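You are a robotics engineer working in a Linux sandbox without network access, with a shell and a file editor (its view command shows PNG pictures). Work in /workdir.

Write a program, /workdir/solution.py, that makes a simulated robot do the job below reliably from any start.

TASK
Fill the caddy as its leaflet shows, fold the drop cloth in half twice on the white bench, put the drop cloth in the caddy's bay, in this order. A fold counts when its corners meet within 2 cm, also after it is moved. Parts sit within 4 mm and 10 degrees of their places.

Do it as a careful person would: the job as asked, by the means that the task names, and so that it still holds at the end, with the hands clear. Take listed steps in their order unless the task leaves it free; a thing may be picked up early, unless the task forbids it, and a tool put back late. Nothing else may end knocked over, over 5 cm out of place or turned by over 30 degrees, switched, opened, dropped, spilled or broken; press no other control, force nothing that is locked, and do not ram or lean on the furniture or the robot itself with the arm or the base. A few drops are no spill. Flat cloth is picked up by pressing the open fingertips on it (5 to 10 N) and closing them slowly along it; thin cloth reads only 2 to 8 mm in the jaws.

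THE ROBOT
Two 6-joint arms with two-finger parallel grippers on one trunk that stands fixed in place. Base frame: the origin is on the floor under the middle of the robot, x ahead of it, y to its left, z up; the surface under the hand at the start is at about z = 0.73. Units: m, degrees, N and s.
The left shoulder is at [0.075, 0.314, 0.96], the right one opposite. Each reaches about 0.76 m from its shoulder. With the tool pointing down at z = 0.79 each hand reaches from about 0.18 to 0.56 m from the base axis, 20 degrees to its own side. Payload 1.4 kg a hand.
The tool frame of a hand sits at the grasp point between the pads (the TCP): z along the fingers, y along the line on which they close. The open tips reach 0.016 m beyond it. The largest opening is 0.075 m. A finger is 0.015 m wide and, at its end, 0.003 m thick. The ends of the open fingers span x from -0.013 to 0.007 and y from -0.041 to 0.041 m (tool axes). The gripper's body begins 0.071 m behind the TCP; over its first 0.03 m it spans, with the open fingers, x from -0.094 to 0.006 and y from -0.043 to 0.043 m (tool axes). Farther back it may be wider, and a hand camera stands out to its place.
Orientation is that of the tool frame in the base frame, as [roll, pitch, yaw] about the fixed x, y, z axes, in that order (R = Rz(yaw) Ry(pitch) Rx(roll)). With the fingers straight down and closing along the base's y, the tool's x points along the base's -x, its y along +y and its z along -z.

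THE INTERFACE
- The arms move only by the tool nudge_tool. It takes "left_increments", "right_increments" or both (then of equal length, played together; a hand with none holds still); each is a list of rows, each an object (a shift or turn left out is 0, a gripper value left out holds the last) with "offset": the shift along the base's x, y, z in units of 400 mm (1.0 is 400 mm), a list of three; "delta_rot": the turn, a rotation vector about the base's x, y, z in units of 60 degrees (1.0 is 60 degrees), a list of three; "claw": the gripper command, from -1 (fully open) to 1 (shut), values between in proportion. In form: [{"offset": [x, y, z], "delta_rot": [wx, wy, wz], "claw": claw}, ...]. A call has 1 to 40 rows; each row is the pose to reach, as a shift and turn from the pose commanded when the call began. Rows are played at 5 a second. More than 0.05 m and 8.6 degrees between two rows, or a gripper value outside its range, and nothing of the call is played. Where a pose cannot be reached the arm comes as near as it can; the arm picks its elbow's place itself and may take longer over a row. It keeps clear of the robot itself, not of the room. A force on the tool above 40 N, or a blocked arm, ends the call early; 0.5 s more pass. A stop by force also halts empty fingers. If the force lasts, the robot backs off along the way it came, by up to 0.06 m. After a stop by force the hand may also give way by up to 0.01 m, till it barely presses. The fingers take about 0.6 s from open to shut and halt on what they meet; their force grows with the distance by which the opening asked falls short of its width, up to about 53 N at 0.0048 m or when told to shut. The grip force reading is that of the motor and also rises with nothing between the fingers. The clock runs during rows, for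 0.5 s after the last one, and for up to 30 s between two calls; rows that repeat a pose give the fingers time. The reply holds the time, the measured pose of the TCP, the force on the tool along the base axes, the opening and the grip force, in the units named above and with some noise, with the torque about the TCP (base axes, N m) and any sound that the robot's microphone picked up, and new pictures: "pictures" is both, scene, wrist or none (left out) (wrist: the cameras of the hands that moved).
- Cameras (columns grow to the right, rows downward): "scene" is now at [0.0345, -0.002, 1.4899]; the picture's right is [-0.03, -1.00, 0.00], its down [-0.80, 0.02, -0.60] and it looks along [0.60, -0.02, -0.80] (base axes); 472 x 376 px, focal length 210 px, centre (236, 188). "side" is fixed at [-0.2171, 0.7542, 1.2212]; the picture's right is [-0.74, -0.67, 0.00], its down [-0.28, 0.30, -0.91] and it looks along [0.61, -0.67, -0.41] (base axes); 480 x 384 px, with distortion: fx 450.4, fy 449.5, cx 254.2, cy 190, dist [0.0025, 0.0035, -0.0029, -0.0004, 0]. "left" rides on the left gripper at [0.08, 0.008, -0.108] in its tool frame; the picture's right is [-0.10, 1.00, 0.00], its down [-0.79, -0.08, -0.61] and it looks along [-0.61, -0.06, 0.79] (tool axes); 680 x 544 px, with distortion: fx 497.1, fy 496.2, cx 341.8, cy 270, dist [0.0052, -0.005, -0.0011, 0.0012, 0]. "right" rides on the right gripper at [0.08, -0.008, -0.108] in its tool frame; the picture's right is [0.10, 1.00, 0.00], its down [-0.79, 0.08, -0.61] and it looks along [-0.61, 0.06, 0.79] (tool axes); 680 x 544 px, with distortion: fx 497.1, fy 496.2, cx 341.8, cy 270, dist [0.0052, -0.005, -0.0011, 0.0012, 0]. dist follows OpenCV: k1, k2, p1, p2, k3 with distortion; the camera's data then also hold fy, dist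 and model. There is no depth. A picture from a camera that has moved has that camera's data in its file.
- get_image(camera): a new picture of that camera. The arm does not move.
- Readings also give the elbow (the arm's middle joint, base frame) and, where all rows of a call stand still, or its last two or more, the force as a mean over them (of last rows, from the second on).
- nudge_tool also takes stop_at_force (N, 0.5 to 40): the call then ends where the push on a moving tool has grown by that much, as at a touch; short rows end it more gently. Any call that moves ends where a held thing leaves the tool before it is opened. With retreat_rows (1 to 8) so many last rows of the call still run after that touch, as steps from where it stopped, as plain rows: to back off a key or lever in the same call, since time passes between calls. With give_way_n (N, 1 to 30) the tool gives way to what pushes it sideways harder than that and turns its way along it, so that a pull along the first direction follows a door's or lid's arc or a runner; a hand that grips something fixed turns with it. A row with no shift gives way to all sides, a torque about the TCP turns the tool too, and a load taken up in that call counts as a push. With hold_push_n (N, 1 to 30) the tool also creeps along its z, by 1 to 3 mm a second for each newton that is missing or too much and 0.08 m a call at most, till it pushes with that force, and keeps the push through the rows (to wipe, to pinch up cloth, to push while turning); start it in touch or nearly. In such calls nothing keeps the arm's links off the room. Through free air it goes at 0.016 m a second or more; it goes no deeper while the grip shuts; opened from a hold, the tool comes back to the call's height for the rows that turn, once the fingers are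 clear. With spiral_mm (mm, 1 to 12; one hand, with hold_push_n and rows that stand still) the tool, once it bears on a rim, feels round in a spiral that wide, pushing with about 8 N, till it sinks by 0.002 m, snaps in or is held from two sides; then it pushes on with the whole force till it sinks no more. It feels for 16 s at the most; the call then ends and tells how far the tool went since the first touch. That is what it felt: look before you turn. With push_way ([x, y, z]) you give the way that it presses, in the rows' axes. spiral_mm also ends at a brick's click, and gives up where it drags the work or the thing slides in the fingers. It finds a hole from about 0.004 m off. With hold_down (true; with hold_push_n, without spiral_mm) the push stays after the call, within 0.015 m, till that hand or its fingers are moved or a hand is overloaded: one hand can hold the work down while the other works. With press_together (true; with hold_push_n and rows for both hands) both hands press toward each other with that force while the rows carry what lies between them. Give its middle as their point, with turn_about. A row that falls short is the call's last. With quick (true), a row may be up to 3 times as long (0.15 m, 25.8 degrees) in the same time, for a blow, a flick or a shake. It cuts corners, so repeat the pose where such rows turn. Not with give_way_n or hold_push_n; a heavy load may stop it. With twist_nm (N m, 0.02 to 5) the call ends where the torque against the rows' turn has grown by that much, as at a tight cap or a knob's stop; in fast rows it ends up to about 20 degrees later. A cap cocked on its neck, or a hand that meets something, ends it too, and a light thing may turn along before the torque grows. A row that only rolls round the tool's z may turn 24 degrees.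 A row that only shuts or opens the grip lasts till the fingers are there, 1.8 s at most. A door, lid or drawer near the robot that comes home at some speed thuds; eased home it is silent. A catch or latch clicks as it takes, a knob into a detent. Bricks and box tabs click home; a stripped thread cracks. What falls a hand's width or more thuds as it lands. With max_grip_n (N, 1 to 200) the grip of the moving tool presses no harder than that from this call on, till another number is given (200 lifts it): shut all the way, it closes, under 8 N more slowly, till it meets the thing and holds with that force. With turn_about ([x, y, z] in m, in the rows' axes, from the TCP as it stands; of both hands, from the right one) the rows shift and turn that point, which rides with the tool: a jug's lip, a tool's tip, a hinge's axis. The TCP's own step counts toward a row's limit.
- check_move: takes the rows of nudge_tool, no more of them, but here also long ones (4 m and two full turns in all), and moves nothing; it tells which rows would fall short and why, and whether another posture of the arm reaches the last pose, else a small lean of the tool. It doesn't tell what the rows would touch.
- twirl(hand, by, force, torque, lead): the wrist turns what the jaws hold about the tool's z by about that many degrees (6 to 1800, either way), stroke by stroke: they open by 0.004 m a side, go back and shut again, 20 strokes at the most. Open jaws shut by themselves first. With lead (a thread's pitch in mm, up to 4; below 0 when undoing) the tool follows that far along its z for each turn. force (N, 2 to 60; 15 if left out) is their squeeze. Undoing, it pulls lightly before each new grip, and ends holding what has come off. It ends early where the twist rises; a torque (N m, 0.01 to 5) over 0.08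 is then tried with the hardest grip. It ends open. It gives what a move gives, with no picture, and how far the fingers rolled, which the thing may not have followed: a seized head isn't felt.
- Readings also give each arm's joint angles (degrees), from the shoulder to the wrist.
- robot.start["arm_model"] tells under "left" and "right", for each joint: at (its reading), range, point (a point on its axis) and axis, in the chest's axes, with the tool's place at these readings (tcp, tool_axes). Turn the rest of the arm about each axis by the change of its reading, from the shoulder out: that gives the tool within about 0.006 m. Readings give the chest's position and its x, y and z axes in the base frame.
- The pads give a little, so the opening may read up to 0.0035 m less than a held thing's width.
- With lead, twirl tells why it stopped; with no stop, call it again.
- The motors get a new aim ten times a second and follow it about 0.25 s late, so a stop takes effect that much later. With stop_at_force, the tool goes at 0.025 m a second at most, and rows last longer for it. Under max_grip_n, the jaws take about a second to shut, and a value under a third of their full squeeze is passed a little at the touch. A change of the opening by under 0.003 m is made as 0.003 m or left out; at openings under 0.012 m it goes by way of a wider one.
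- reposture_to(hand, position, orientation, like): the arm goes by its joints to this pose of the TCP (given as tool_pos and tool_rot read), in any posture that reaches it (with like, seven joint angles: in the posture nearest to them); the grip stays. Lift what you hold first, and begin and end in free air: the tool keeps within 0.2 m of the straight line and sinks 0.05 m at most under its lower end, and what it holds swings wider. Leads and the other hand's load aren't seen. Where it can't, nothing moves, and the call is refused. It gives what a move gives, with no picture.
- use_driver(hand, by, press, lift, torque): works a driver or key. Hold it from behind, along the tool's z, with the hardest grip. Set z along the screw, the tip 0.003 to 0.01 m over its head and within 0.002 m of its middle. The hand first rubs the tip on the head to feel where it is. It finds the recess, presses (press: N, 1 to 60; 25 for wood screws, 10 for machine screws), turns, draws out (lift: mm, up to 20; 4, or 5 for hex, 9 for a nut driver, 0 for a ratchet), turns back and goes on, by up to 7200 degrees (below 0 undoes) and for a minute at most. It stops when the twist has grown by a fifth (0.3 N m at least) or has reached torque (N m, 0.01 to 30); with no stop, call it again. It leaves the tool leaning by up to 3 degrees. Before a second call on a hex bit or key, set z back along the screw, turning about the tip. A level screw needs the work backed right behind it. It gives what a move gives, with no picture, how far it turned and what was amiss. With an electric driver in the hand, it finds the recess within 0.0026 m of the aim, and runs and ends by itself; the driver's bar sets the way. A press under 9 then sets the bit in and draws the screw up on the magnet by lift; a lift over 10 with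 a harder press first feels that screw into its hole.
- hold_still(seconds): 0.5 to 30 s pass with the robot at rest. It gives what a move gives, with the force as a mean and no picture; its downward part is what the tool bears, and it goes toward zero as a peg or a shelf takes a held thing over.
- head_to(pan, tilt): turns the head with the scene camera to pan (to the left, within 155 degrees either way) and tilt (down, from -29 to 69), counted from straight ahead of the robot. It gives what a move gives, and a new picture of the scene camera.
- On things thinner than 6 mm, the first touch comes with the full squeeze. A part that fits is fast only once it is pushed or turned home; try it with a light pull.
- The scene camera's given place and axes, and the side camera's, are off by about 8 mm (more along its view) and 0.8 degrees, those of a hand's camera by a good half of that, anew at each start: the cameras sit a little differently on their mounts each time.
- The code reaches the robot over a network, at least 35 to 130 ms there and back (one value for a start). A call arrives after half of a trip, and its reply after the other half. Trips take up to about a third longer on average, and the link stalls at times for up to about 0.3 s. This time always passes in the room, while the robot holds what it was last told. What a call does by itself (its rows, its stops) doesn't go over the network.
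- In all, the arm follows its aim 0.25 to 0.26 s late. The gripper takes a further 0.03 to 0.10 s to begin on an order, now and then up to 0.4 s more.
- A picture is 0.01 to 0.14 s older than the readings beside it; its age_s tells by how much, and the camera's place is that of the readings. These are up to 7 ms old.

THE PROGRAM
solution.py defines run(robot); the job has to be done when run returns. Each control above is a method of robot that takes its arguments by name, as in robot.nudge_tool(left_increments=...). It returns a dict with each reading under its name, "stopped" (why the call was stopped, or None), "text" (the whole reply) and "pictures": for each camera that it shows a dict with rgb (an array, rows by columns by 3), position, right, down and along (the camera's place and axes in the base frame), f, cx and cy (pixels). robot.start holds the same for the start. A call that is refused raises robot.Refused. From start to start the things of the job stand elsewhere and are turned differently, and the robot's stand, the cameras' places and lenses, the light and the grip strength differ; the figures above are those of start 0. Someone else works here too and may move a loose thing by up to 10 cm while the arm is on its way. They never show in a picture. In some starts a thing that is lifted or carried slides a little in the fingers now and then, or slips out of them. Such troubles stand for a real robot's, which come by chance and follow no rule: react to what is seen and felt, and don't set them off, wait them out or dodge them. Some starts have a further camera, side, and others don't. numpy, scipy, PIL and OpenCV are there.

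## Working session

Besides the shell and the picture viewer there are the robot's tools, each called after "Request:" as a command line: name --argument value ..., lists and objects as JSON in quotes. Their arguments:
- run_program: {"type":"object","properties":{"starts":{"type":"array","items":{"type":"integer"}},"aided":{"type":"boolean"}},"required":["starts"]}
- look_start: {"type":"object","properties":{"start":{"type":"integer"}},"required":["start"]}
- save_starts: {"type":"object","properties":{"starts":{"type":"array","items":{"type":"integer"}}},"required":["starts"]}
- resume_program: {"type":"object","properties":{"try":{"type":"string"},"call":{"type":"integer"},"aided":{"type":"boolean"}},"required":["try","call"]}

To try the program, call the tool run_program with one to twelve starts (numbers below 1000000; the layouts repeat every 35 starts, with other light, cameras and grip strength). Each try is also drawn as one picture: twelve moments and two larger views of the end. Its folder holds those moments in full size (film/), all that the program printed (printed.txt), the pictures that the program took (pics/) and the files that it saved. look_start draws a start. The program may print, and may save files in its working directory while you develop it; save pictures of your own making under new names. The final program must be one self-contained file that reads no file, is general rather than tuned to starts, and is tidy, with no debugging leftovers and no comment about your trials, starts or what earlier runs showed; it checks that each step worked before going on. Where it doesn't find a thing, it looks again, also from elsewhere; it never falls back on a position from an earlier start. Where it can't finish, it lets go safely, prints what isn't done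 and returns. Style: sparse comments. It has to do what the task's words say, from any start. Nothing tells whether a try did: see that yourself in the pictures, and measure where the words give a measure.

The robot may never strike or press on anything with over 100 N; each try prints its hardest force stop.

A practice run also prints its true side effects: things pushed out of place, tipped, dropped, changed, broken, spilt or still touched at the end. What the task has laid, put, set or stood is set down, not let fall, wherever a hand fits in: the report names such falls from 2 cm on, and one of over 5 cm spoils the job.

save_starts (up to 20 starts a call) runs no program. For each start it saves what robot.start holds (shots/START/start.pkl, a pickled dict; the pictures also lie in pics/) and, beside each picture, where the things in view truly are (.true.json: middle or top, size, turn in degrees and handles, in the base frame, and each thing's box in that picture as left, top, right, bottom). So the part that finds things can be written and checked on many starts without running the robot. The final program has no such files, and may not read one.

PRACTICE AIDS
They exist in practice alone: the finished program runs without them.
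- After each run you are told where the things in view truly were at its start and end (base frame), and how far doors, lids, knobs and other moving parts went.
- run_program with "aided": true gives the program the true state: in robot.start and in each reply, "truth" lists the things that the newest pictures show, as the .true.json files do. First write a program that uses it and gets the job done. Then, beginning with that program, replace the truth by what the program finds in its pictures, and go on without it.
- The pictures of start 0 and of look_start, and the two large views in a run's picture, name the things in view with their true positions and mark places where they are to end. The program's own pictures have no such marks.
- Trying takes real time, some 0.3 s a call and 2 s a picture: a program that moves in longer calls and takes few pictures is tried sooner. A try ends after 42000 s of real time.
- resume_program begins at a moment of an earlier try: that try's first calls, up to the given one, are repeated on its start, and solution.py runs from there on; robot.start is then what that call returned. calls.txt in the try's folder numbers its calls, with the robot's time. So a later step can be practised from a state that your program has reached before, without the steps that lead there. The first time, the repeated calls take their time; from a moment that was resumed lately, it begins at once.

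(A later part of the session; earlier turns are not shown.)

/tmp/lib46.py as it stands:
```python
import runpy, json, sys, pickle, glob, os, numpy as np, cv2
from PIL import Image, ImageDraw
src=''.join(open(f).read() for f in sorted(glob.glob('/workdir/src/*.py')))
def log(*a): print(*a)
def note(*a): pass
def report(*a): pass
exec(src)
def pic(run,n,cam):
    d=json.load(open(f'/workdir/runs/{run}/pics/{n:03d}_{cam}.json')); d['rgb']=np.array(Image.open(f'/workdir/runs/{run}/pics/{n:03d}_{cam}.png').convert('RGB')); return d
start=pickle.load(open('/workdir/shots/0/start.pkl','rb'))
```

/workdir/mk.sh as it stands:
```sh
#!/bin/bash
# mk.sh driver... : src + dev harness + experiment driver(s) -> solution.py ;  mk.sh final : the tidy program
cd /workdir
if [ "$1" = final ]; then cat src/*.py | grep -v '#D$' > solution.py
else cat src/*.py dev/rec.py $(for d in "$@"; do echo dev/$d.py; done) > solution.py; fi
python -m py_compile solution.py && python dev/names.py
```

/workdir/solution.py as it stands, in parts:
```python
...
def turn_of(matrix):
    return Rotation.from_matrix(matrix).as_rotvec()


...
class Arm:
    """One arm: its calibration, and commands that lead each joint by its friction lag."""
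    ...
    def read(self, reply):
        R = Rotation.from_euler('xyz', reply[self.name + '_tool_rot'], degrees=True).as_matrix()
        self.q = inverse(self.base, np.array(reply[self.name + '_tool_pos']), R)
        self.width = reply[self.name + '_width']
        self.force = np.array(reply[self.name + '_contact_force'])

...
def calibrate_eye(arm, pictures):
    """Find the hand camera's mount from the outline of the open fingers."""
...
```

```bash
cd /workdir && cat > /tmp/t51.py <<'E'
exec(open('/tmp/lib46.py').read())
for s in (51,31,34,39,54):
  for cam in ('left','right'):
    arm=Arm(cam,start); e0=arm.eye
    ns=sorted(int(os.path.basename(f)[:3]) for f in glob.glob(f'/workdir/runs/046_start{s}/pics/0*_{cam}.png'))[1:9]
    print(s,cam,calibrate_eye(arm,[pic(f'046_start{s}',n,cam) for n in ns]),((arm.eye[0]-e0[0])*1000).round(1),np.degrees(turn_of(arm.eye[1]@e0[1].T)).round(2))
E
export OMP_NUM_THREADS=1; python /tmp/t51.py & (A="7" B="" ; timeout 60 python dev/dry3.py y9 7 2>&1 | grep -v "^TRY" | cut -c1-60 | tail -4); wait; ./mk.sh final; diff solution.py solution_046.py
```

```text
51 left True [12.4  6.4 -4.9] [ 0.41  0.06 -0.16]
51 right True [  2.9  -0.3 -13.6] [0.22 0.5  0.07]
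31 left True [ 2.4 -4.4  2.7] [ 0.51 -0.02 -0.3 ]
31 right True [ 1.6  3.4 -4. ] [0.16 0.2  0.22]
34 left True [ 4.  -0.8  2.2] [-0.15  0.43  0.07]
34 right True [ 6.7 -4.5 -3.7] [-0.35  0.31 -0.21]
39 left True [-0.6 -0.2 -2.9] [-0.04 -0.03 -0.04]
39 right True [ 8.6 -3.5 -7.9] [-0.04  0.2  -0.15]
54 left True [ 2.   0.3 -0.2] [ 0.05  0.11 -0.05]
54 right True [-5.5 -2.2  6.7] [-0.38  0.26 -0.07]
MOVE 1 right pitch 40 worth 0.031 [ 0.281  -0.3784  0.736 ] 
MOVE 2 left pitch 30 worth 0.024 [ 0.33   -0.1125  0.73  ] t
MOVE 2 right pitch 25 worth 0.030 [ 0.243  -0.3764  0.736 ] 
real 35 sim 462
names ok
554a555
>     view.p, view.R = arm.eye
558,566c559,562
<     fits = []
<     for wider in ((), (45, 45, 30), (70, 60, 45, 30)):
<         view.p, view.R = arm.eye
<         fitting, visible = fit_camera(view, Edges.join(parts), (*wider, 30, 20, 12, 8, 5, 3, 2, 2), 0.007, 0.005)
<         fits.append((fitting / max(visible, 1), view.p, view.R))
<     share, *eye = max(fits, key=lambda fit: fit[0])
<     if share > 0.6:
<         arm.eye = tuple(eye)
<     return share > 0.6
---
>     fitting, visible = fit_camera(view, Edges.join(parts), (30, 20, 12, 8, 5, 3, 2, 2), 0.007, 0.005)
>     if fitting > 0.6 * visible:
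>         arm.eye = view.p, view.R
>     return fitting > 0.6 * visible
1285c1281
<             'yellow': ramp(warmth - 1.5 * np.abs(redness) + 0.28 * ramp(light, -0.35, -0.1), 0.35, 0.65),
---
>             'yellow': ramp(warmth - 1.5 * np.abs(redness), 0.35, 0.65),
1577,1578c1573
<     # A brush does not stay upright on the cloth.
<     cost[~usable | cloth & (axis[2] > 0 and not part.is_pot)] = np.inf
---
>     cost[~usable] = np.inf
1656d1650
< SLANTS = (0, 0), (25, 30), (-15, -30)
1662d1655
<     vain_searches = 0
1710c1703
<         best, (pitch, swing) = (0, None), SLANTS[self.vain_searches % len(SLANTS)]
---
>         best = 0, None
1712c1705
<             score = self.notice(name, self.look_at(spot, 0.32, pitch, swing=swing), spot, 0.2, SURE / 2)
---
>             score = self.notice(name, self.look_at(spot, 0.32, 0), spot, 0.2, SURE / 2)
1719d1711
<         self.vain_searches += 1
```

```bash
cd /workdir && ls -la solution.py solution_046.py && wc -l solution.py && python -c "import ast;ast.parse(open('solution.py').read());print('ok')"
```

```text
-rw-r--r-- 1 agent agent 125238 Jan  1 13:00 solution.py
-rw-r--r-- 1 agent agent 124767 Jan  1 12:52 solution_046.py
2427 solution.py
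ok
```

Request:
run_program --starts '[66,68,86,36,38,40,42,45,46,48,52]' --aided false

```text
start 66: the program ran to its end; ended at 909 s after 435 calls; force stops 0; side effects: none; picture: runs/047_start66/film.png
truly, at the start (base frame, m): paint caddy middle [0.517, -0.329, 0.748], turned -83.0 degrees; red paint pot middle [0.366, 0.304, 0.764], turned 33.0 degrees; yellow paint pot middle [0.227, 0.229, 0.752], turned -176.0 degrees; green paint pot middle [0.585, 0.273, 0.752], turned -44.0 degrees; blue paint pot middle [0.325, 0.424, 0.745], turned 11.0 degrees; white paint pot middle [0.41, 0.407, 0.752], turned 8.0 degrees; black paint pot middle [0.312, 0.213, 0.752], turned -5.0 degrees; stencil brush middle [0.49, 0.375, 0.791], turned -84.0 degrees; stencil brush middle [0.495, 0.323, 0.791], turned -84.0 degrees; stencil brush middle [0.501, 0.271, 0.791], turned -84.0 degrees; drop cloth middle [0.455, 0.0, 0.731], its own corners [[0.257, 0.15, 0.731], [0.255, -0.146, 0.731], [0.651, -0.148, 0.731], [0.655, 0.142, 0.731]], 100% lying open; white bench top [0.545, -0.22, 0.73], turned -90.0 degrees; caddy's bay top [0.571, -0.322, 0.736], turned -83.0 degrees; brown project board middle [0.391, 0.313, 0.745], turned -84.0 degrees
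truly, at the end (base frame, m): paint caddy middle [0.517, -0.329, 0.748], turned -83.0 degrees; red paint pot middle [0.401, -0.268, 0.758], turned -87.0 degrees; yellow paint pot middle [0.408, -0.32, 0.758], turned 86.0 degrees; green paint pot middle [0.414, -0.372, 0.758], turned -176.0 degrees; blue paint pot middle [0.349, -0.274, 0.758], turned 146.0 degrees; white paint pot middle [0.356, -0.326, 0.758], turned -131.0 degrees; black paint pot middle [0.363, -0.379, 0.758], turned -44.0 degrees; stencil brush middle [0.433, -0.424, 0.785], turned -145.0 degrees; stencil brush middle [0.395, -0.429, 0.785], turned 178.0 degrees; stencil brush middle [0.358, -0.434, 0.785], turned 176.0 degrees; drop cloth middle [0.585, -0.317, 0.747], its own corners [[0.515, -0.398, 0.737], [0.501, -0.395, 0.74], [0.501, -0.392, 0.739], [0.528, -0.41, 0.745]], 23% lying open; white bench top [0.545, -0.22, 0.73], turned -90.0 degrees; caddy's bay top [0.571, -0.322, 0.736], turned -83.0 degrees; brown project board middle [0.391, 0.313, 0.745], turned -84.0 degrees

start 68: the program ran to its end; ended at 916 s after 367 calls; force stops 0; side effects: none; picture: runs/047_start68/film.png
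truly, at the start (base frame, m): paint caddy middle [0.491, -0.246, 0.748], turned -94.0 degrees; red paint pot middle [0.393, 0.198, 0.745], turned -3.0 degrees; yellow paint pot middle [0.441, 0.459, 0.752], turned -70.0 degrees; green paint pot middle [0.705, 0.208, 0.745], turned -122.0 degrees; blue paint pot middle [0.533, 0.34, 0.764], turned 83.0 degrees; white paint pot middle [0.529, 0.478, 0.752], turned 135.0 degrees; black paint pot middle [0.262, 0.21, 0.752], turned -160.0 degrees; stencil brush middle [0.628, 0.365, 0.791], turned -90.0 degrees; stencil brush middle [0.628, 0.313, 0.791], turned -90.0 degrees; stencil brush middle [0.628, 0.261, 0.791], turned -90.0 degrees; drop cloth middle [0.499, 0.05, 0.731], its own corners [[0.298, 0.194, 0.731], [0.303, -0.101, 0.731], [0.699, -0.093, 0.731], [0.695, 0.197, 0.731]], 100% lying open; white bench top [0.595, -0.17, 0.73], turned -90.0 degrees; caddy's bay top [0.546, -0.25, 0.736], turned -94.0 degrees; brown project board middle [0.523, 0.312, 0.745], turned -90.0 degrees
truly, at the end (base frame, m): paint caddy middle [0.491, -0.246, 0.748], turned -94.0 degrees; red paint pot middle [0.389, -0.163, 0.758], turned -70.0 degrees; yellow paint pot middle [0.386, -0.216, 0.758], turned 151.0 degrees; green paint pot middle [0.383, -0.268, 0.758], turned 78.0 degrees; blue paint pot middle [0.337, -0.16, 0.758], turned -17.0 degrees; white paint pot middle [0.334, -0.213, 0.758], turned 45.0 degrees; black paint pot middle [0.331, -0.266, 0.758], turned 160.0 degrees; stencil brush middle [0.39, -0.323, 0.785], turned 176.0 degrees; stencil brush middle [0.352, -0.321, 0.785], turned -159.0 degrees; stencil brush middle [0.314, -0.318, 0.785], turned -135.0 degrees; drop cloth middle [0.552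, -0.237, 0.739], its own corners [[0.456, -0.304, 0.737], [0.459, -0.303, 0.746], [0.463, -0.312, 0.743], [0.463, -0.312, 0.74]], 27% lying open; white bench top [0.595, -0.17, 0.73], turned -90.0 degrees; caddy's bay top [0.546, -0.25, 0.736], turned -94.0 degrees

start 86: the program ran to its end; ended at 997 s after 434 calls; force stops 0; side effects: none; picture: runs/047_start86/film.png
truly, at the start (base frame, m): paint caddy middle [0.483, -0.393, 0.748], turned 79.0 degrees; red paint pot middle [0.581, 0.352, 0.752], turned 19.0 degrees; yellow paint pot middle [0.272, 0.334, 0.752], turned 32.0 degrees; green paint pot middle [0.412, 0.368, 0.752], turned 144.0 degrees; blue paint pot middle [0.596, 0.193, 0.752], turned -18.0 degrees; white paint pot middle [0.401, 0.254, 0.764], turned 37.0 degrees; black paint pot middle [0.237, 0.202, 0.764], turned -17.0 degrees; stencil brush middle [0.474, 0.279, 0.791], turned -95.0 degrees; stencil brush middle [0.47, 0.227, 0.791], turned -95.0 degrees; stencil brush middle [0.466, 0.176, 0.791], turned -95.0 degrees; drop cloth middle [0.445, -0.02, 0.731], its own corners [[0.245, 0.127, 0.731], [0.247, -0.168, 0.731], [0.643, -0.166, 0.731], [0.643, 0.125, 0.731]], 99% lying open; white bench top [0.545, -0.27, 0.73], turned -90.0 degrees; caddy's bay top [0.429, -0.383, 0.736], turned 79.0 degrees; brown project board middle [0.365, 0.236, 0.745], turned -95.0 degrees
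truly, at the end (base frame, m): paint caddy middle [0.483, -0.393, 0.748], turned 79.0 degrees; red paint pot middle [0.574, -0.488, 0.758], turned -99.0 degrees; yellow paint pot middle [0.585, -0.436, 0.758], turned -138.0 degrees; green paint pot middle [0.595, -0.384, 0.758], turned 22.0 degrees; blue paint pot middle [0.626, -0.498, 0.758], turned -138.0 degrees; white paint pot middle [0.636, -0.446, 0.758], turned -71.0 degrees; black paint pot middle [0.646, -0.394, 0.758], turned -149.0 degrees; stencil brush middle [0.593, -0.33, 0.785], turned 151.0 degrees; stencil brush middle [0.631, -0.336, 0.785], turned 137.0 degrees; stencil brush middle [0.667, -0.343, 0.785], turned -176.0 degrees; drop cloth middle [0.423, -0.377, 0.747], its own corners [[0.327, -0.43, 0.737], [0.331, -0.429, 0.743], [0.332, -0.437, 0.742], [0.335, -0.439, 0.74]], 21% lying open; white bench top [0.545, -0.27, 0.73], turned -90.0 degrees; caddy's bay top [0.429, -0.383, 0.736], turned 79.0 degrees

start 36: the program ran to its end; ended at 1509 s after 587 calls; force stops 0; side effects: none; picture: runs/047_start36/film.png
truly, at the start (base frame, m): paint caddy middle [0.388, -0.405, 0.748], turned -81.0 degrees; red paint pot middle [0.282, 0.275, 0.764], turned -7.0 degrees; yellow paint pot middle [0.55, 0.272, 0.745], turned 87.0 degrees; green paint pot middle [0.23, 0.196, 0.764], turned 110.0 degrees; blue paint pot middle [0.359, 0.35, 0.752], turned -53.0 degrees; white paint pot middle [0.17, 0.306, 0.752], turned 88.0 degrees; black paint pot middle [0.302, 0.342, 0.752], turned 129.0 degrees; stencil brush middle [0.475, 0.298, 0.791], turned -90.0 degrees; stencil brush middle [0.475, 0.246, 0.791], turned -90.0 degrees; stencil brush middle [0.475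, 0.194, 0.791], turned -90.0 degrees; drop cloth middle [0.395, -0.02, 0.731], its own corners [[0.195, 0.127, 0.731], [0.197, -0.168, 0.731], [0.593, -0.166, 0.731], [0.593, 0.125, 0.731]], 99% lying open; white bench top [0.495, -0.27, 0.73], turned -90.0 degrees; caddy's bay top [0.442, -0.397, 0.736], turned -81.0 degrees; brown project board middle [0.37, 0.245, 0.745], turned -90.0 degrees; paint caddy leaflet middle [0.714, -0.039, 0.863], turned -90.0 degrees
truly, at the end (base frame, m): paint caddy middle [0.388, -0.405, 0.748], turned -81.0 degrees; red paint pot middle [0.27, -0.347, 0.758], turned -142.0 degrees; yellow paint pot middle [0.278, -0.398, 0.758], turned 111.0 degrees; green paint pot middle [0.287, -0.45, 0.758], turned 21.0 degrees; blue paint pot middle [0.218, -0.354, 0.758], turned 172.0 degrees; white paint pot middle [0.226, -0.407, 0.758], turned 178.0 degrees; black paint pot middle [0.234, -0.458, 0.758], turned -101.0 degrees; stencil brush middle [0.309, -0.499, 0.785], turned -138.0 degrees; stencil brush middle [0.268, -0.508, 0.785], turned -160.0 degrees; stencil brush middle [0.231, -0.514, 0.785], turned -172.0 degrees; drop cloth middle [0.442, -0.416, 0.746], its own corners [[0.516, -0.337, 0.737], [0.519, -0.33, 0.745], [0.514, -0.328, 0.742], [0.515, -0.335, 0.74]], 22% lying open; white bench top [0.495, -0.27, 0.73], turned -90.0 degrees; caddy's bay top [0.442, -0.397, 0.736], turned -81.0 degrees

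start 38: the program ran to its end; ended at 846 s after 379 calls; force stops 0; side effects: none; picture: runs/047_start38/film.png
truly, at the start (base frame, m): paint caddy middle [0.483, -0.323, 0.748], turned 82.0 degrees; red paint pot middle [0.518, 0.361, 0.752], turned 51.0 degrees; yellow paint pot middle [0.646, 0.196, 0.752], turned -145.0 degrees; green paint pot middle [0.62, 0.272, 0.752], turned 55.0 degrees; blue paint pot middle [0.488, 0.179, 0.764], turned -91.0 degrees; white paint pot middle [0.393, 0.356, 0.745], turned 176.0 degrees; black paint pot middle [0.305, 0.362, 0.752], turned -56.0 degrees; stencil brush middle [0.543, 0.273, 0.791], turned -94.0 degrees; stencil brush middle [0.539, 0.221, 0.791], turned -94.0 degrees; stencil brush middle [0.535, 0.169, 0.791], turned -94.0 degrees; drop cloth middle [0.495, -0.02, 0.731], its own corners [[0.295, 0.127, 0.731], [0.297, -0.168, 0.731], [0.693, -0.166, 0.731], [0.693, 0.125, 0.731]], 99% lying open; white bench top [0.595, -0.27, 0.73], turned -90.0 degrees; caddy's bay top [0.428, -0.316, 0.736], turned 82.0 degrees; brown project board middle [0.434, 0.229, 0.745], turned -94.0 degrees
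truly, at the end (base frame, m): paint caddy middle [0.483, -0.323, 0.748], turned 82.0 degrees; red paint pot middle [0.579, -0.412, 0.758], turned -70.0 degrees; yellow paint pot middle [0.586, -0.361, 0.758], turned 76.0 degrees; green paint pot middle [0.593, -0.308, 0.758], turned -47.0 degrees; blue paint pot middle [0.631, -0.42, 0.758], turned -120.0 degrees; white paint pot middle [0.637, -0.368, 0.758], turned 44.0 degrees; black paint pot middle [0.645, -0.315, 0.758], turned 158.0 degrees; stencil brush middle [0.588, -0.252, 0.785], turned 138.0 degrees; stencil brush middle [0.626, -0.258, 0.785], turned 166.0 degrees; stencil brush middle [0.664, -0.263, 0.785], turned 174.0 degrees; drop cloth middle [0.467, 0.043, 0.739], its own corners [[0.36, 0.038, 0.731], [0.346, 0.027, 0.742], [0.345, 0.008, 0.733], [0.377, 0.002, 0.731]], 23% lying open; white bench top [0.595, -0.27, 0.73], turned -90.0 degrees; caddy's bay top [0.428, -0.316, 0.736], turned 82.0 degrees
Not done: laying the cloth in the caddy's bay; the fingers do not get all corners of the cloth.

start 40: the program ran to its end; ended at 1119 s after 509 calls; force stops 0; side effects: none; picture: runs/047_start40/film.png
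truly, at the start (base frame, m): paint caddy middle [0.509, -0.343, 0.748], turned 167.0 degrees; red paint pot middle [0.387, 0.524, 0.752], turned 116.0 degrees; yellow paint pot middle [0.31, 0.499, 0.752], turned -164.0 degrees; green paint pot middle [0.612, 0.471, 0.745], turned -72.0 degrees; blue paint pot middle [0.448, 0.435, 0.764], turned 38.0 degrees; white paint pot middle [0.331, 0.28, 0.753], turned -127.0 degrees; black paint pot middle [0.325, 0.405, 0.764], turned 84.0 degrees; stencil brush middle [0.535, 0.432, 0.791], turned -87.0 degrees; stencil brush middle [0.538, 0.38, 0.791], turned -87.0 degrees; stencil brush middle [0.541, 0.328, 0.791], turned -87.0 degrees; drop cloth middle [0.445, 0.13, 0.731], its own corners [[0.245, 0.277, 0.731], [0.247, -0.018, 0.731], [0.643, -0.016, 0.731], [0.643, 0.275, 0.731]], 99% lying open; white bench top [0.545, -0.12, 0.73], turned -90.0 degrees; caddy's bay top [0.497, -0.396, 0.736], turned 167.0 degrees; brown project board middle [0.433, 0.375, 0.745], turned -87.0 degrees
truly, at the end (base frame, m): paint caddy middle [0.509, -0.343, 0.748], turned 167.0 degrees; red paint pot middle [0.607, -0.256, 0.758], turned 1.0 degrees; yellow paint pot middle [0.555, -0.244, 0.758], turned 67.0 degrees; green paint pot middle [0.503, -0.231, 0.758], turned 66.0 degrees; blue paint pot middle [0.62, -0.206, 0.758], turned -92.0 degrees; white paint pot middle [0.568, -0.193, 0.758], turned 172.0 degrees; black paint pot middle [0.516, -0.181, 0.758], turned -84.0 degrees; stencil brush middle [0.448, -0.231, 0.785], turned -127.0 degrees; stencil brush middle [0.457, -0.194, 0.785], turned 173.0 degrees; stencil brush middle [0.466, -0.155, 0.785], turned -157.0 degrees; drop cloth middle [0.513, -0.406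, 0.746], its own corners [[0.457, -0.316, 0.737], [0.461, -0.306, 0.743], [0.454, -0.31, 0.741], [0.454, -0.315, 0.738]], 20% lying open; white bench top [0.545, -0.12, 0.73], turned -90.0 degrees; caddy's bay top [0.497, -0.396, 0.736], turned 167.0 degrees; brown project board middle [0.433, 0.374, 0.745], turned -87.0 degrees

start 42: the program ran to its end; ended at 741 s after 308 calls; force stops 0; side effects: none; picture: runs/047_start42/film.png
truly, at the start (base frame, m): paint caddy middle [0.419, -0.316, 0.748], turned -94.0 degrees; red paint pot middle [0.333, 0.286, 0.764], turned 71.0 degrees; yellow paint pot middle [0.566, 0.276, 0.752], turned 147.0 degrees; green paint pot middle [0.38, 0.372, 0.752], turned 52.0 degrees; blue paint pot middle [0.483, 0.399, 0.752], turned -45.0 degrees; white paint pot middle [0.235, 0.415, 0.752], turned -143.0 degrees; black paint pot middle [0.268, 0.224, 0.764], turned -127.0 degrees; stencil brush middle [0.469, 0.334, 0.791], turned -85.0 degrees; stencil brush middle [0.474, 0.283, 0.791], turned -85.0 degrees; stencil brush middle [0.479, 0.231, 0.791], turned -85.0 degrees; drop cloth middle [0.431, 0.046, 0.732], its own corners [[0.24, 0.199, 0.75], [0.226, -0.092, 0.731], [0.623, -0.109, 0.731], [0.635, 0.181, 0.731]], 100% lying open; white bench top [0.545, -0.22, 0.73], turned -90.0 degrees; caddy's bay top [0.474, -0.319, 0.736], turned -94.0 degrees; brown project board middle [0.369, 0.273, 0.745], turned -85.0 degrees
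truly, at the end (base frame, m): paint caddy middle [0.419, -0.316, 0.748], turned -94.0 degrees; red paint pot middle [0.318, -0.234, 0.758], turned -29.0 degrees; yellow paint pot middle [0.313, -0.287, 0.758], turned -30.0 degrees; green paint pot middle [0.31, -0.339, 0.758], turned -88.0 degrees; blue paint pot middle [0.266, -0.231, 0.758], turned 165.0 degrees; white paint pot middle [0.261, -0.284, 0.758], turned -58.0 degrees; black paint pot middle [0.258, -0.337, 0.758], turned 73.0 degrees; stencil brush middle [0.319, -0.393, 0.785], turned -142.0 degrees; stencil brush middle [0.282, -0.391, 0.785], turned -160.0 degrees; stencil brush middle [0.243, -0.389, 0.785], turned 125.0 degrees; drop cloth middle [0.401, -0.008, 0.732], its own corners [[0.456, 0.16, 0.733], [0.226, -0.028, 0.734], [0.228, -0.031, 0.732], [0.458, 0.157, 0.731]], 52% lying open; white bench top [0.545, -0.22, 0.73], turned -90.0 degrees; caddy's bay top [0.474, -0.319, 0.736], turned -94.0 degrees
Not done: the first fold, the second fold, laying the cloth in the caddy's bay; the hands were stopped with the cloth.

start 45: the program ran to its end; ended at 983 s after 424 calls; force stops 0; side effects: none; picture: runs/047_start45/film.png
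truly, at the start (base frame, m): paint caddy middle [0.422, -0.251, 0.748], turned -87.0 degrees; red paint pot middle [0.428, 0.433, 0.752], turned -69.0 degrees; yellow paint pot middle [0.332, 0.404, 0.752], turned 116.0 degrees; green paint pot middle [0.455, 0.204, 0.764], turned -52.0 degrees; blue paint pot middle [0.587, 0.3, 0.752], turned 168.0 degrees; white paint pot middle [0.597, 0.213, 0.745], turned 92.0 degrees; black paint pot middle [0.214, 0.221, 0.745], turned -87.0 degrees; stencil brush middle [0.509, 0.325, 0.791], turned -90.0 degrees; stencil brush middle [0.509, 0.273, 0.791], turned -90.0 degrees; stencil brush middle [0.51, 0.221, 0.791], turned -90.0 degrees; drop cloth middle [0.456, 0.039, 0.731], its own corners [[0.262, 0.194, 0.732], [0.252, -0.101, 0.731], [0.648, -0.114, 0.731], [0.661, 0.171, 0.734]], 100% lying open; white bench top [0.545, -0.22, 0.73], turned -90.0 degrees; caddy's bay top [0.477, -0.248, 0.736], turned -87.0 degrees; brown project board middle [0.404, 0.273, 0.745], turned -90.0 degrees
truly, at the end (base frame, m): paint caddy middle [0.422, -0.251, 0.748], turned -87.0 degrees; red paint pot middle [0.311, -0.182, 0.758], turned 131.0 degrees; yellow paint pot middle [0.314, -0.235, 0.758], turned 27.0 degrees; green paint pot middle [0.317, -0.287, 0.758], turned -31.0 degrees; blue paint pot middle [0.259, -0.185, 0.758], turned 138.0 degrees; white paint pot middle [0.262, -0.238, 0.758], turned 76.0 degrees; black paint pot middle [0.265, -0.291, 0.758], turned 23.0 degrees; stencil brush middle [0.332, -0.341, 0.785], turned -130.0 degrees; stencil brush middle [0.297, -0.342, 0.785], turned -120.0 degrees; stencil brush middle [0.256, -0.346, 0.785], turned 89.0 degrees; drop cloth middle [0.475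, 0.004, 0.74], its own corners [[0.357, 0.014, 0.731], [0.342, -0.004, 0.735], [0.432, -0.128, 0.737], [0.462, 0.047, 0.731]], 28% lying open; white bench top [0.545, -0.22, 0.73], turned -90.0 degrees; caddy's bay top [0.477, -0.248, 0.736], turned -87.0 degrees
Not done: laying the cloth in the caddy's bay; the fingers do not get all corners of the cloth.

start 46: the program ran to its end; ended at 931 s after 397 calls; force stops 0; side effects: none; picture: runs/047_start46/film.png
truly, at the start (base frame, m): paint caddy middle [0.437, -0.338, 0.748], turned -78.0 degrees; red paint pot middle [0.442, 0.268, 0.764], turned 62.0 degrees; yellow paint pot middle [0.423, 0.156, 0.746], turned -5.0 degrees; green paint pot middle [0.475, 0.429, 0.752], turned -92.0 degrees; blue paint pot middle [0.338, 0.417, 0.752], turned -1.0 degrees; white paint pot middle [0.218, 0.236, 0.752], turned -126.0 degrees; black paint pot middle [0.591, 0.325, 0.752], turned 175.0 degrees; stencil brush middle [0.501, 0.327, 0.791], turned -98.0 degrees; stencil brush middle [0.494, 0.276, 0.791], turned -98.0 degrees; stencil brush middle [0.486, 0.225, 0.791], turned -98.0 degrees; drop cloth middle [0.445, 0.03, 0.731], its own corners [[0.245, 0.177, 0.731], [0.247, -0.118, 0.731], [0.643, -0.116, 0.731], [0.643, 0.175, 0.731]], 99% lying open; white bench top [0.545, -0.22, 0.73], turned -90.0 degrees; caddy's bay top [0.49, -0.326, 0.736], turned -78.0 degrees; brown project board middle [0.39, 0.291, 0.745], turned -98.0 degrees
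truly, at the end (base frame, m): paint caddy middle [0.437, -0.338, 0.748], turned -78.0 degrees; red paint pot middle [0.315, -0.287, 0.758], turned -58.0 degrees; yellow paint pot middle [0.327, -0.338, 0.758], turned -92.0 degrees; green paint pot middle [0.339, -0.39, 0.758], turned 136.0 degrees; blue paint pot middle [0.264, -0.299, 0.758], turned 137.0 degrees; white paint pot middle [0.276, -0.35, 0.758], turned 174.0 degrees; black paint pot middle [0.288, -0.402, 0.758], turned 34.0 degrees; stencil brush middle [0.362, -0.441, 0.785], turned 50.0 degrees; stencil brush middle [0.325, -0.448, 0.785], turned 169.0 degrees; stencil brush middle [0.288, -0.457, 0.785], turned 171.0 degrees; drop cloth middle [0.503, -0.315, 0.742], its own corners [[0.433, -0.413, 0.737], [0.435, -0.406, 0.745], [0.445, -0.413, 0.743], [0.44, -0.415, 0.739]], 26% lying open; white bench top [0.545, -0.22, 0.73], turned -90.0 degrees; caddy's bay top [0.49, -0.326, 0.736], turned -78.0 degrees

start 48: the program ran to its end; ended at 938 s after 395 calls; force stops 0; side effects: none; picture: runs/047_start48/film.png
truly, at the start (base frame, m): paint caddy middle [0.467, -0.285, 0.748], turned -172.0 degrees; red paint pot middle [0.314, 0.478, 0.752], turned 119.0 degrees; yellow paint pot middle [0.387, 0.371, 0.764], turned -169.0 degrees; green paint pot middle [0.574, 0.453, 0.752], turned -55.0 degrees; blue paint pot middle [0.566, 0.374, 0.752], turned -176.0 degrees; white paint pot middle [0.475, 0.53, 0.752], turned -91.0 degrees; black paint pot middle [0.427, 0.317, 0.764], turned -116.0 degrees; stencil brush middle [0.486, 0.424, 0.791], turned -94.0 degrees; stencil brush middle [0.483, 0.372, 0.791], turned -94.0 degrees; stencil brush middle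 [0.479, 0.32, 0.791], turned -94.0 degrees; drop cloth middle [0.445, 0.13, 0.731], its own corners [[0.245, 0.277, 0.731], [0.247, -0.018, 0.731], [0.643, -0.016, 0.731], [0.643, 0.275, 0.731]], 99% lying open; white bench top [0.545, -0.12, 0.73], turned -90.0 degrees; caddy's bay top [0.474, -0.34, 0.736], turned -172.0 degrees; brown project board middle [0.378, 0.38, 0.745], turned -94.0 degrees
truly, at the end (base frame, m): paint caddy middle [0.467, -0.285, 0.748], turned -172.0 degrees; red paint pot middle [0.528, -0.169, 0.758], turned 5.0 degrees; yellow paint pot middle [0.475, -0.177, 0.758], turned 141.0 degrees; green paint pot middle [0.423, -0.184, 0.758], turned -96.0 degrees; blue paint pot middle [0.521, -0.117, 0.758], turned 72.0 degrees; white paint pot middle [0.468, -0.125, 0.758], turned 168.0 degrees; black paint pot middle [0.415, -0.132, 0.758], turned -178.0 degrees; stencil brush middle [0.37, -0.203, 0.785], turned 163.0 degrees; stencil brush middle [0.365, -0.162, 0.785], turned 177.0 degrees; stencil brush middle [0.36, -0.128, 0.785], turned -156.0 degrees; drop cloth middle [0.478, -0.334, 0.744], its own corners [[0.396, -0.257, 0.737], [0.391, -0.263, 0.742], [0.387, -0.265, 0.741], [0.388, -0.268, 0.737]], 23% lying open; white bench top [0.545, -0.12, 0.73], turned -90.0 degrees; caddy's bay top [0.474, -0.34, 0.736], turned -172.0 degrees; brown project board middle [0.379, 0.377, 0.745], turned -95.0 degrees

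start 52: the program ran to its end; ended at 901 s after 410 calls; force stops 0; side effects: none; picture: runs/047_start52/film.png
truly, at the start (base frame, m): paint caddy middle [0.485, -0.325, 0.748], turned -153.0 degrees; red paint pot middle [0.426, 0.425, 0.752], turned 138.0 degrees; yellow paint pot middle [0.266, 0.445, 0.752], turned -163.0 degrees; green paint pot middle [0.596, 0.43, 0.752], turned 36.0 degrees; blue paint pot middle [0.357, 0.198, 0.746], turned 9.0 degrees; white paint pot middle [0.33, 0.456, 0.752], turned 84.0 degrees; black paint pot middle [0.27, 0.189, 0.752], turned -83.0 degrees; stencil brush middle [0.572, 0.388, 0.791], turned -87.0 degrees; stencil brush middle [0.575, 0.336, 0.791], turned -87.0 degrees; stencil brush middle [0.578, 0.284, 0.791], turned -87.0 degrees; drop cloth middle [0.495, 0.08, 0.731], its own corners [[0.295, 0.227, 0.731], [0.297, -0.068, 0.731], [0.693, -0.066, 0.731], [0.693, 0.225, 0.731]], 99% lying open; white bench top [0.595, -0.17, 0.73], turned -90.0 degrees; caddy's bay top [0.511, -0.374, 0.736], turned -153.0 degrees; brown project board middle [0.47, 0.329, 0.745], turned -87.0 degrees
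truly, at the end (base frame, m): paint caddy middle [0.485, -0.325, 0.748], turned -153.0 degrees; red paint pot middle [0.504, -0.196, 0.758], turned 98.0 degrees; yellow paint pot middle [0.457, -0.22, 0.758], turned -3.0 degrees; green paint pot middle [0.411, -0.244, 0.758], turned -56.0 degrees; blue paint pot middle [0.48, -0.149, 0.758], turned -95.0 degrees; white paint pot middle [0.434, -0.172, 0.758], turned 78.0 degrees; black paint pot middle [0.387, -0.197, 0.758], turned -143.0 degrees; stencil brush middle [0.367, -0.278, 0.785], turned 171.0 degrees; stencil brush middle [0.349, -0.245, 0.785], turned -177.0 degrees; stencil brush middle [0.332, -0.211, 0.785], turned -157.0 degrees; drop cloth middle [0.478, 0.011, 0.743], its own corners [[0.342, 0.007, 0.731], [0.336, 0.008, 0.736], [0.438, -0.093, 0.733], [0.471, 0.033, 0.731]], 28% lying open; white bench top [0.595, -0.17, 0.73], turned -90.0 degrees; caddy's bay top [0.511, -0.374, 0.736], turned -153.0 degrees
Not done: laying the cloth in the caddy's bay; the fingers do not get all corners of the cloth.
```

```bash
cd /workdir && ls -la solution.py && grep -nE "#D|truth|open\(|imwrite|pickle" solution.py | head
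python - <<'E'
import numpy as np, itertools
C={66:[[.515,-.398,.737],[.501,-.395,.74],[.501,-.392,.739],[.528,-.41,.745]],
68:[[.456,-.304,.737],[.459,-.303,.746],[.463,-.312,.743],[.463,-.312,.74]],
86:[[.327,-.43,.737],[.331,-.429,.743],[.332,-.437,.742],[.335,-.439,.74]],
36:[[.516,-.337,.737],[.519,-.33,.745],[.514,-.328,.742],[.515,-.335,.74]],
38:[[.36,.038,.731],[.346,.027,.742],[.345,.008,.733],[.377,.002,.731]],
40:[[.457,-.316,.737],[.461,-.306,.743],[.454,-.31,.741],[.454,-.315,.738]],
45:[[.357,.014,.731],[.342,-.004,.735],[.432,-.128,.737],[.462,.047,.731]],
46:[[.433,-.413,.737],[.435,-.406,.745],[.445,-.413,.743],[.44,-.415,.739]],
48:[[.396,-.257,.737],[.391,-.263,.742],[.387,-.265,.741],[.388,-.268,.737]],
52:[[.342,.007,.731],[.336,.008,.736],[.438,-.093,.733],[.471,.033,.731]]}
for k,c in C.items():
    c=np.array(c); print(k, round(1000*max(np.linalg.norm(a-b) for a,b in itertools.combinations(c,2))),'mm')
E
for s in 42 38 45 52; do echo "== $s"; cat runs/047_start$s/printed.txt | tail -3; done; tail -8 runs/047_start42/calls.txt | cut -c1-220
```

```text
-rw-r--r-- 1 agent agent 125238 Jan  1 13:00 solution.py
66 33 mm
68 12 mm
86 12 mm
36 11 mm
38 41 mm
40 12 mm
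45 178 mm
46 13 mm
48 14 mm
52 144 mm
== 42
Not done: the first fold, the second fold, laying the cloth in the caddy's bay; the hands were stopped with the cloth.
== 38
Not done: laying the cloth in the caddy's bay; the fingers do not get all corners of the cloth.
== 45
Not done: laying the cloth in the caddy's bay; the fingers do not get all corners of the cloth.
== 52
Not done: laying the cloth in the caddy's bay; the fingers do not get all corners of the cloth.
301 721.5 s nudge_tool
302 722.9 s nudge_tool
303 723.9 s nudge_tool
304 726.1 s nudge_tool
305 727.7 s nudge_tool
306 729.7 s nudge_tool
307 736.7 s nudge_tool
308 741.1 s nudge_tool
```

```bash
cd /workdir && python - <<'E'
import numpy as np
D={
66:((.517,-.329,-83),[(.401,-.268),(.408,-.32),(.414,-.372),(.349,-.274),(.356,-.326),(.363,-.379),(.433,-.424),(.395,-.429),(.358,-.434)]),
68:((.491,-.246,-94),[(.389,-.163),(.386,-.216),(.383,-.268),(.337,-.16),(.334,-.213),(.331,-.266),(.39,-.323),(.352,-.321),(.314,-.318)]),
86:((.483,-.393,79),[(.574,-.488),(.585,-.436),(.595,-.384),(.626,-.498),(.636,-.446),(.646,-.394),(.593,-.33),(.631,-.336),(.667,-.343)]),
36:((.388,-.405,-81),[(.27,-.347),(.278,-.398),(.287,-.45),(.218,-.354),(.226,-.407),(.234,-.458),(.309,-.499),(.268,-.508),(.231,-.514)]),
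38:((.483,-.323,82),[(.579,-.412),(.586,-.361),(.593,-.308),(.631,-.42),(.637,-.368),(.645,-.315),(.588,-.252),(.626,-.258),(.664,-.263)]),
40:((.509,-.343,167),[(.607,-.256),(.555,-.244),(.503,-.231),(.62,-.206),(.568,-.193),(.516,-.181),(.448,-.231),(.457,-.194),(.466,-.155)]),
42:((.419,-.316,-94),[(.318,-.234),(.313,-.287),(.31,-.339),(.266,-.231),(.261,-.284),(.258,-.337),(.319,-.393),(.282,-.391),(.243,-.389)]),
45:((.422,-.251,-87),[(.311,-.182),(.314,-.235),(.317,-.287),(.259,-.185),(.262,-.238),(.265,-.291),(.332,-.341),(.297,-.342),(.256,-.346)]),
46:((.437,-.338,-78),[(.315,-.287),(.327,-.338),(.339,-.39),(.264,-.299),(.276,-.35),(.288,-.402),(.362,-.441),(.325,-.448),(.288,-.457)]),
48:((.467,-.285,-172),[(.528,-.169),(.475,-.177),(.423,-.184),(.521,-.117),(.468,-.125),(.415,-.132),(.37,-.203),(.365,-.162),(.36,-.128)]),
52:((.485,-.325,-153),[(.504,-.196),(.457,-.22),(.411,-.244),(.48,-.149),(.434,-.172),(.387,-.197),(.367,-.278),(.349,-.245),(.332,-.211)])}
def loc(P,c,t):
    R=np.array([[np.cos(t),np.sin(t)],[-np.sin(t),np.cos(t)]]); return (np.array(P)-c)@R.T*1000
L={k:loc(P,np.array(c[:2]),np.radians(c[2])) for k,(c,P) in D.items()}
M=np.median(np.array(list(L.values())),0); print(M.round(1).tolist())
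for k,(c,P) in D.items():
    best=min((loc(P,np.array(c[:2]),np.radians(c[2]+d)) for d in np.linspace(-.5,.5,21)),key=lambda l:((l-M)[:6]**2).sum())
    print(k,np.linalg.norm(best-M,axis=1).round(1))
E
```

```text
[[-75.5, -107.5], [-22.7, -107.1], [30.2, -106.8], [-75.4, -159.6], [-22.8, -159.4], [30.5, -159.1], [84.1, -94.8], [84.3, -133.3], [84.6, -170.9]]
66 [0.5 0.2 0.8 0.2 0.2 0.  0.5 0.4 0.2]
68 [0.4 0.3 1.  0.2 0.8 0.9 0.8 0.3 1.1]
86 [0.3 1.3 1.4 0.9 0.9 1.1 1.6 1.1 0.3]
36 [0.9 0.9 0.7 0.9 1.3 1.5 3.9 0.8 0.6]
38 [0.7 0.6 0.  0.4 0.7 0.3 1.1 0.7 0. ]
40 [0.3 0.7 1.7 1.3 0.1 0.2 1.1 0.6 2.2]
42 [1.5 0.7 0.7 1.6 0.9 0.7 0.9 1.5 0.7]
45 [0.7 0.5 0.4 0.8 0.7 0.3 0.6 3.3 0.7]
46 [0.9 1.  0.4 1.  0.4 0.2 0.7 1.  0.4]
48 [0.7 1.2 0.8 0.5 1.1 0.9 1.3 2.2 1.2]
52 [0.9 0.9 1.3 0.7 0.5 0.9 0.3 1.3 0.8]
```

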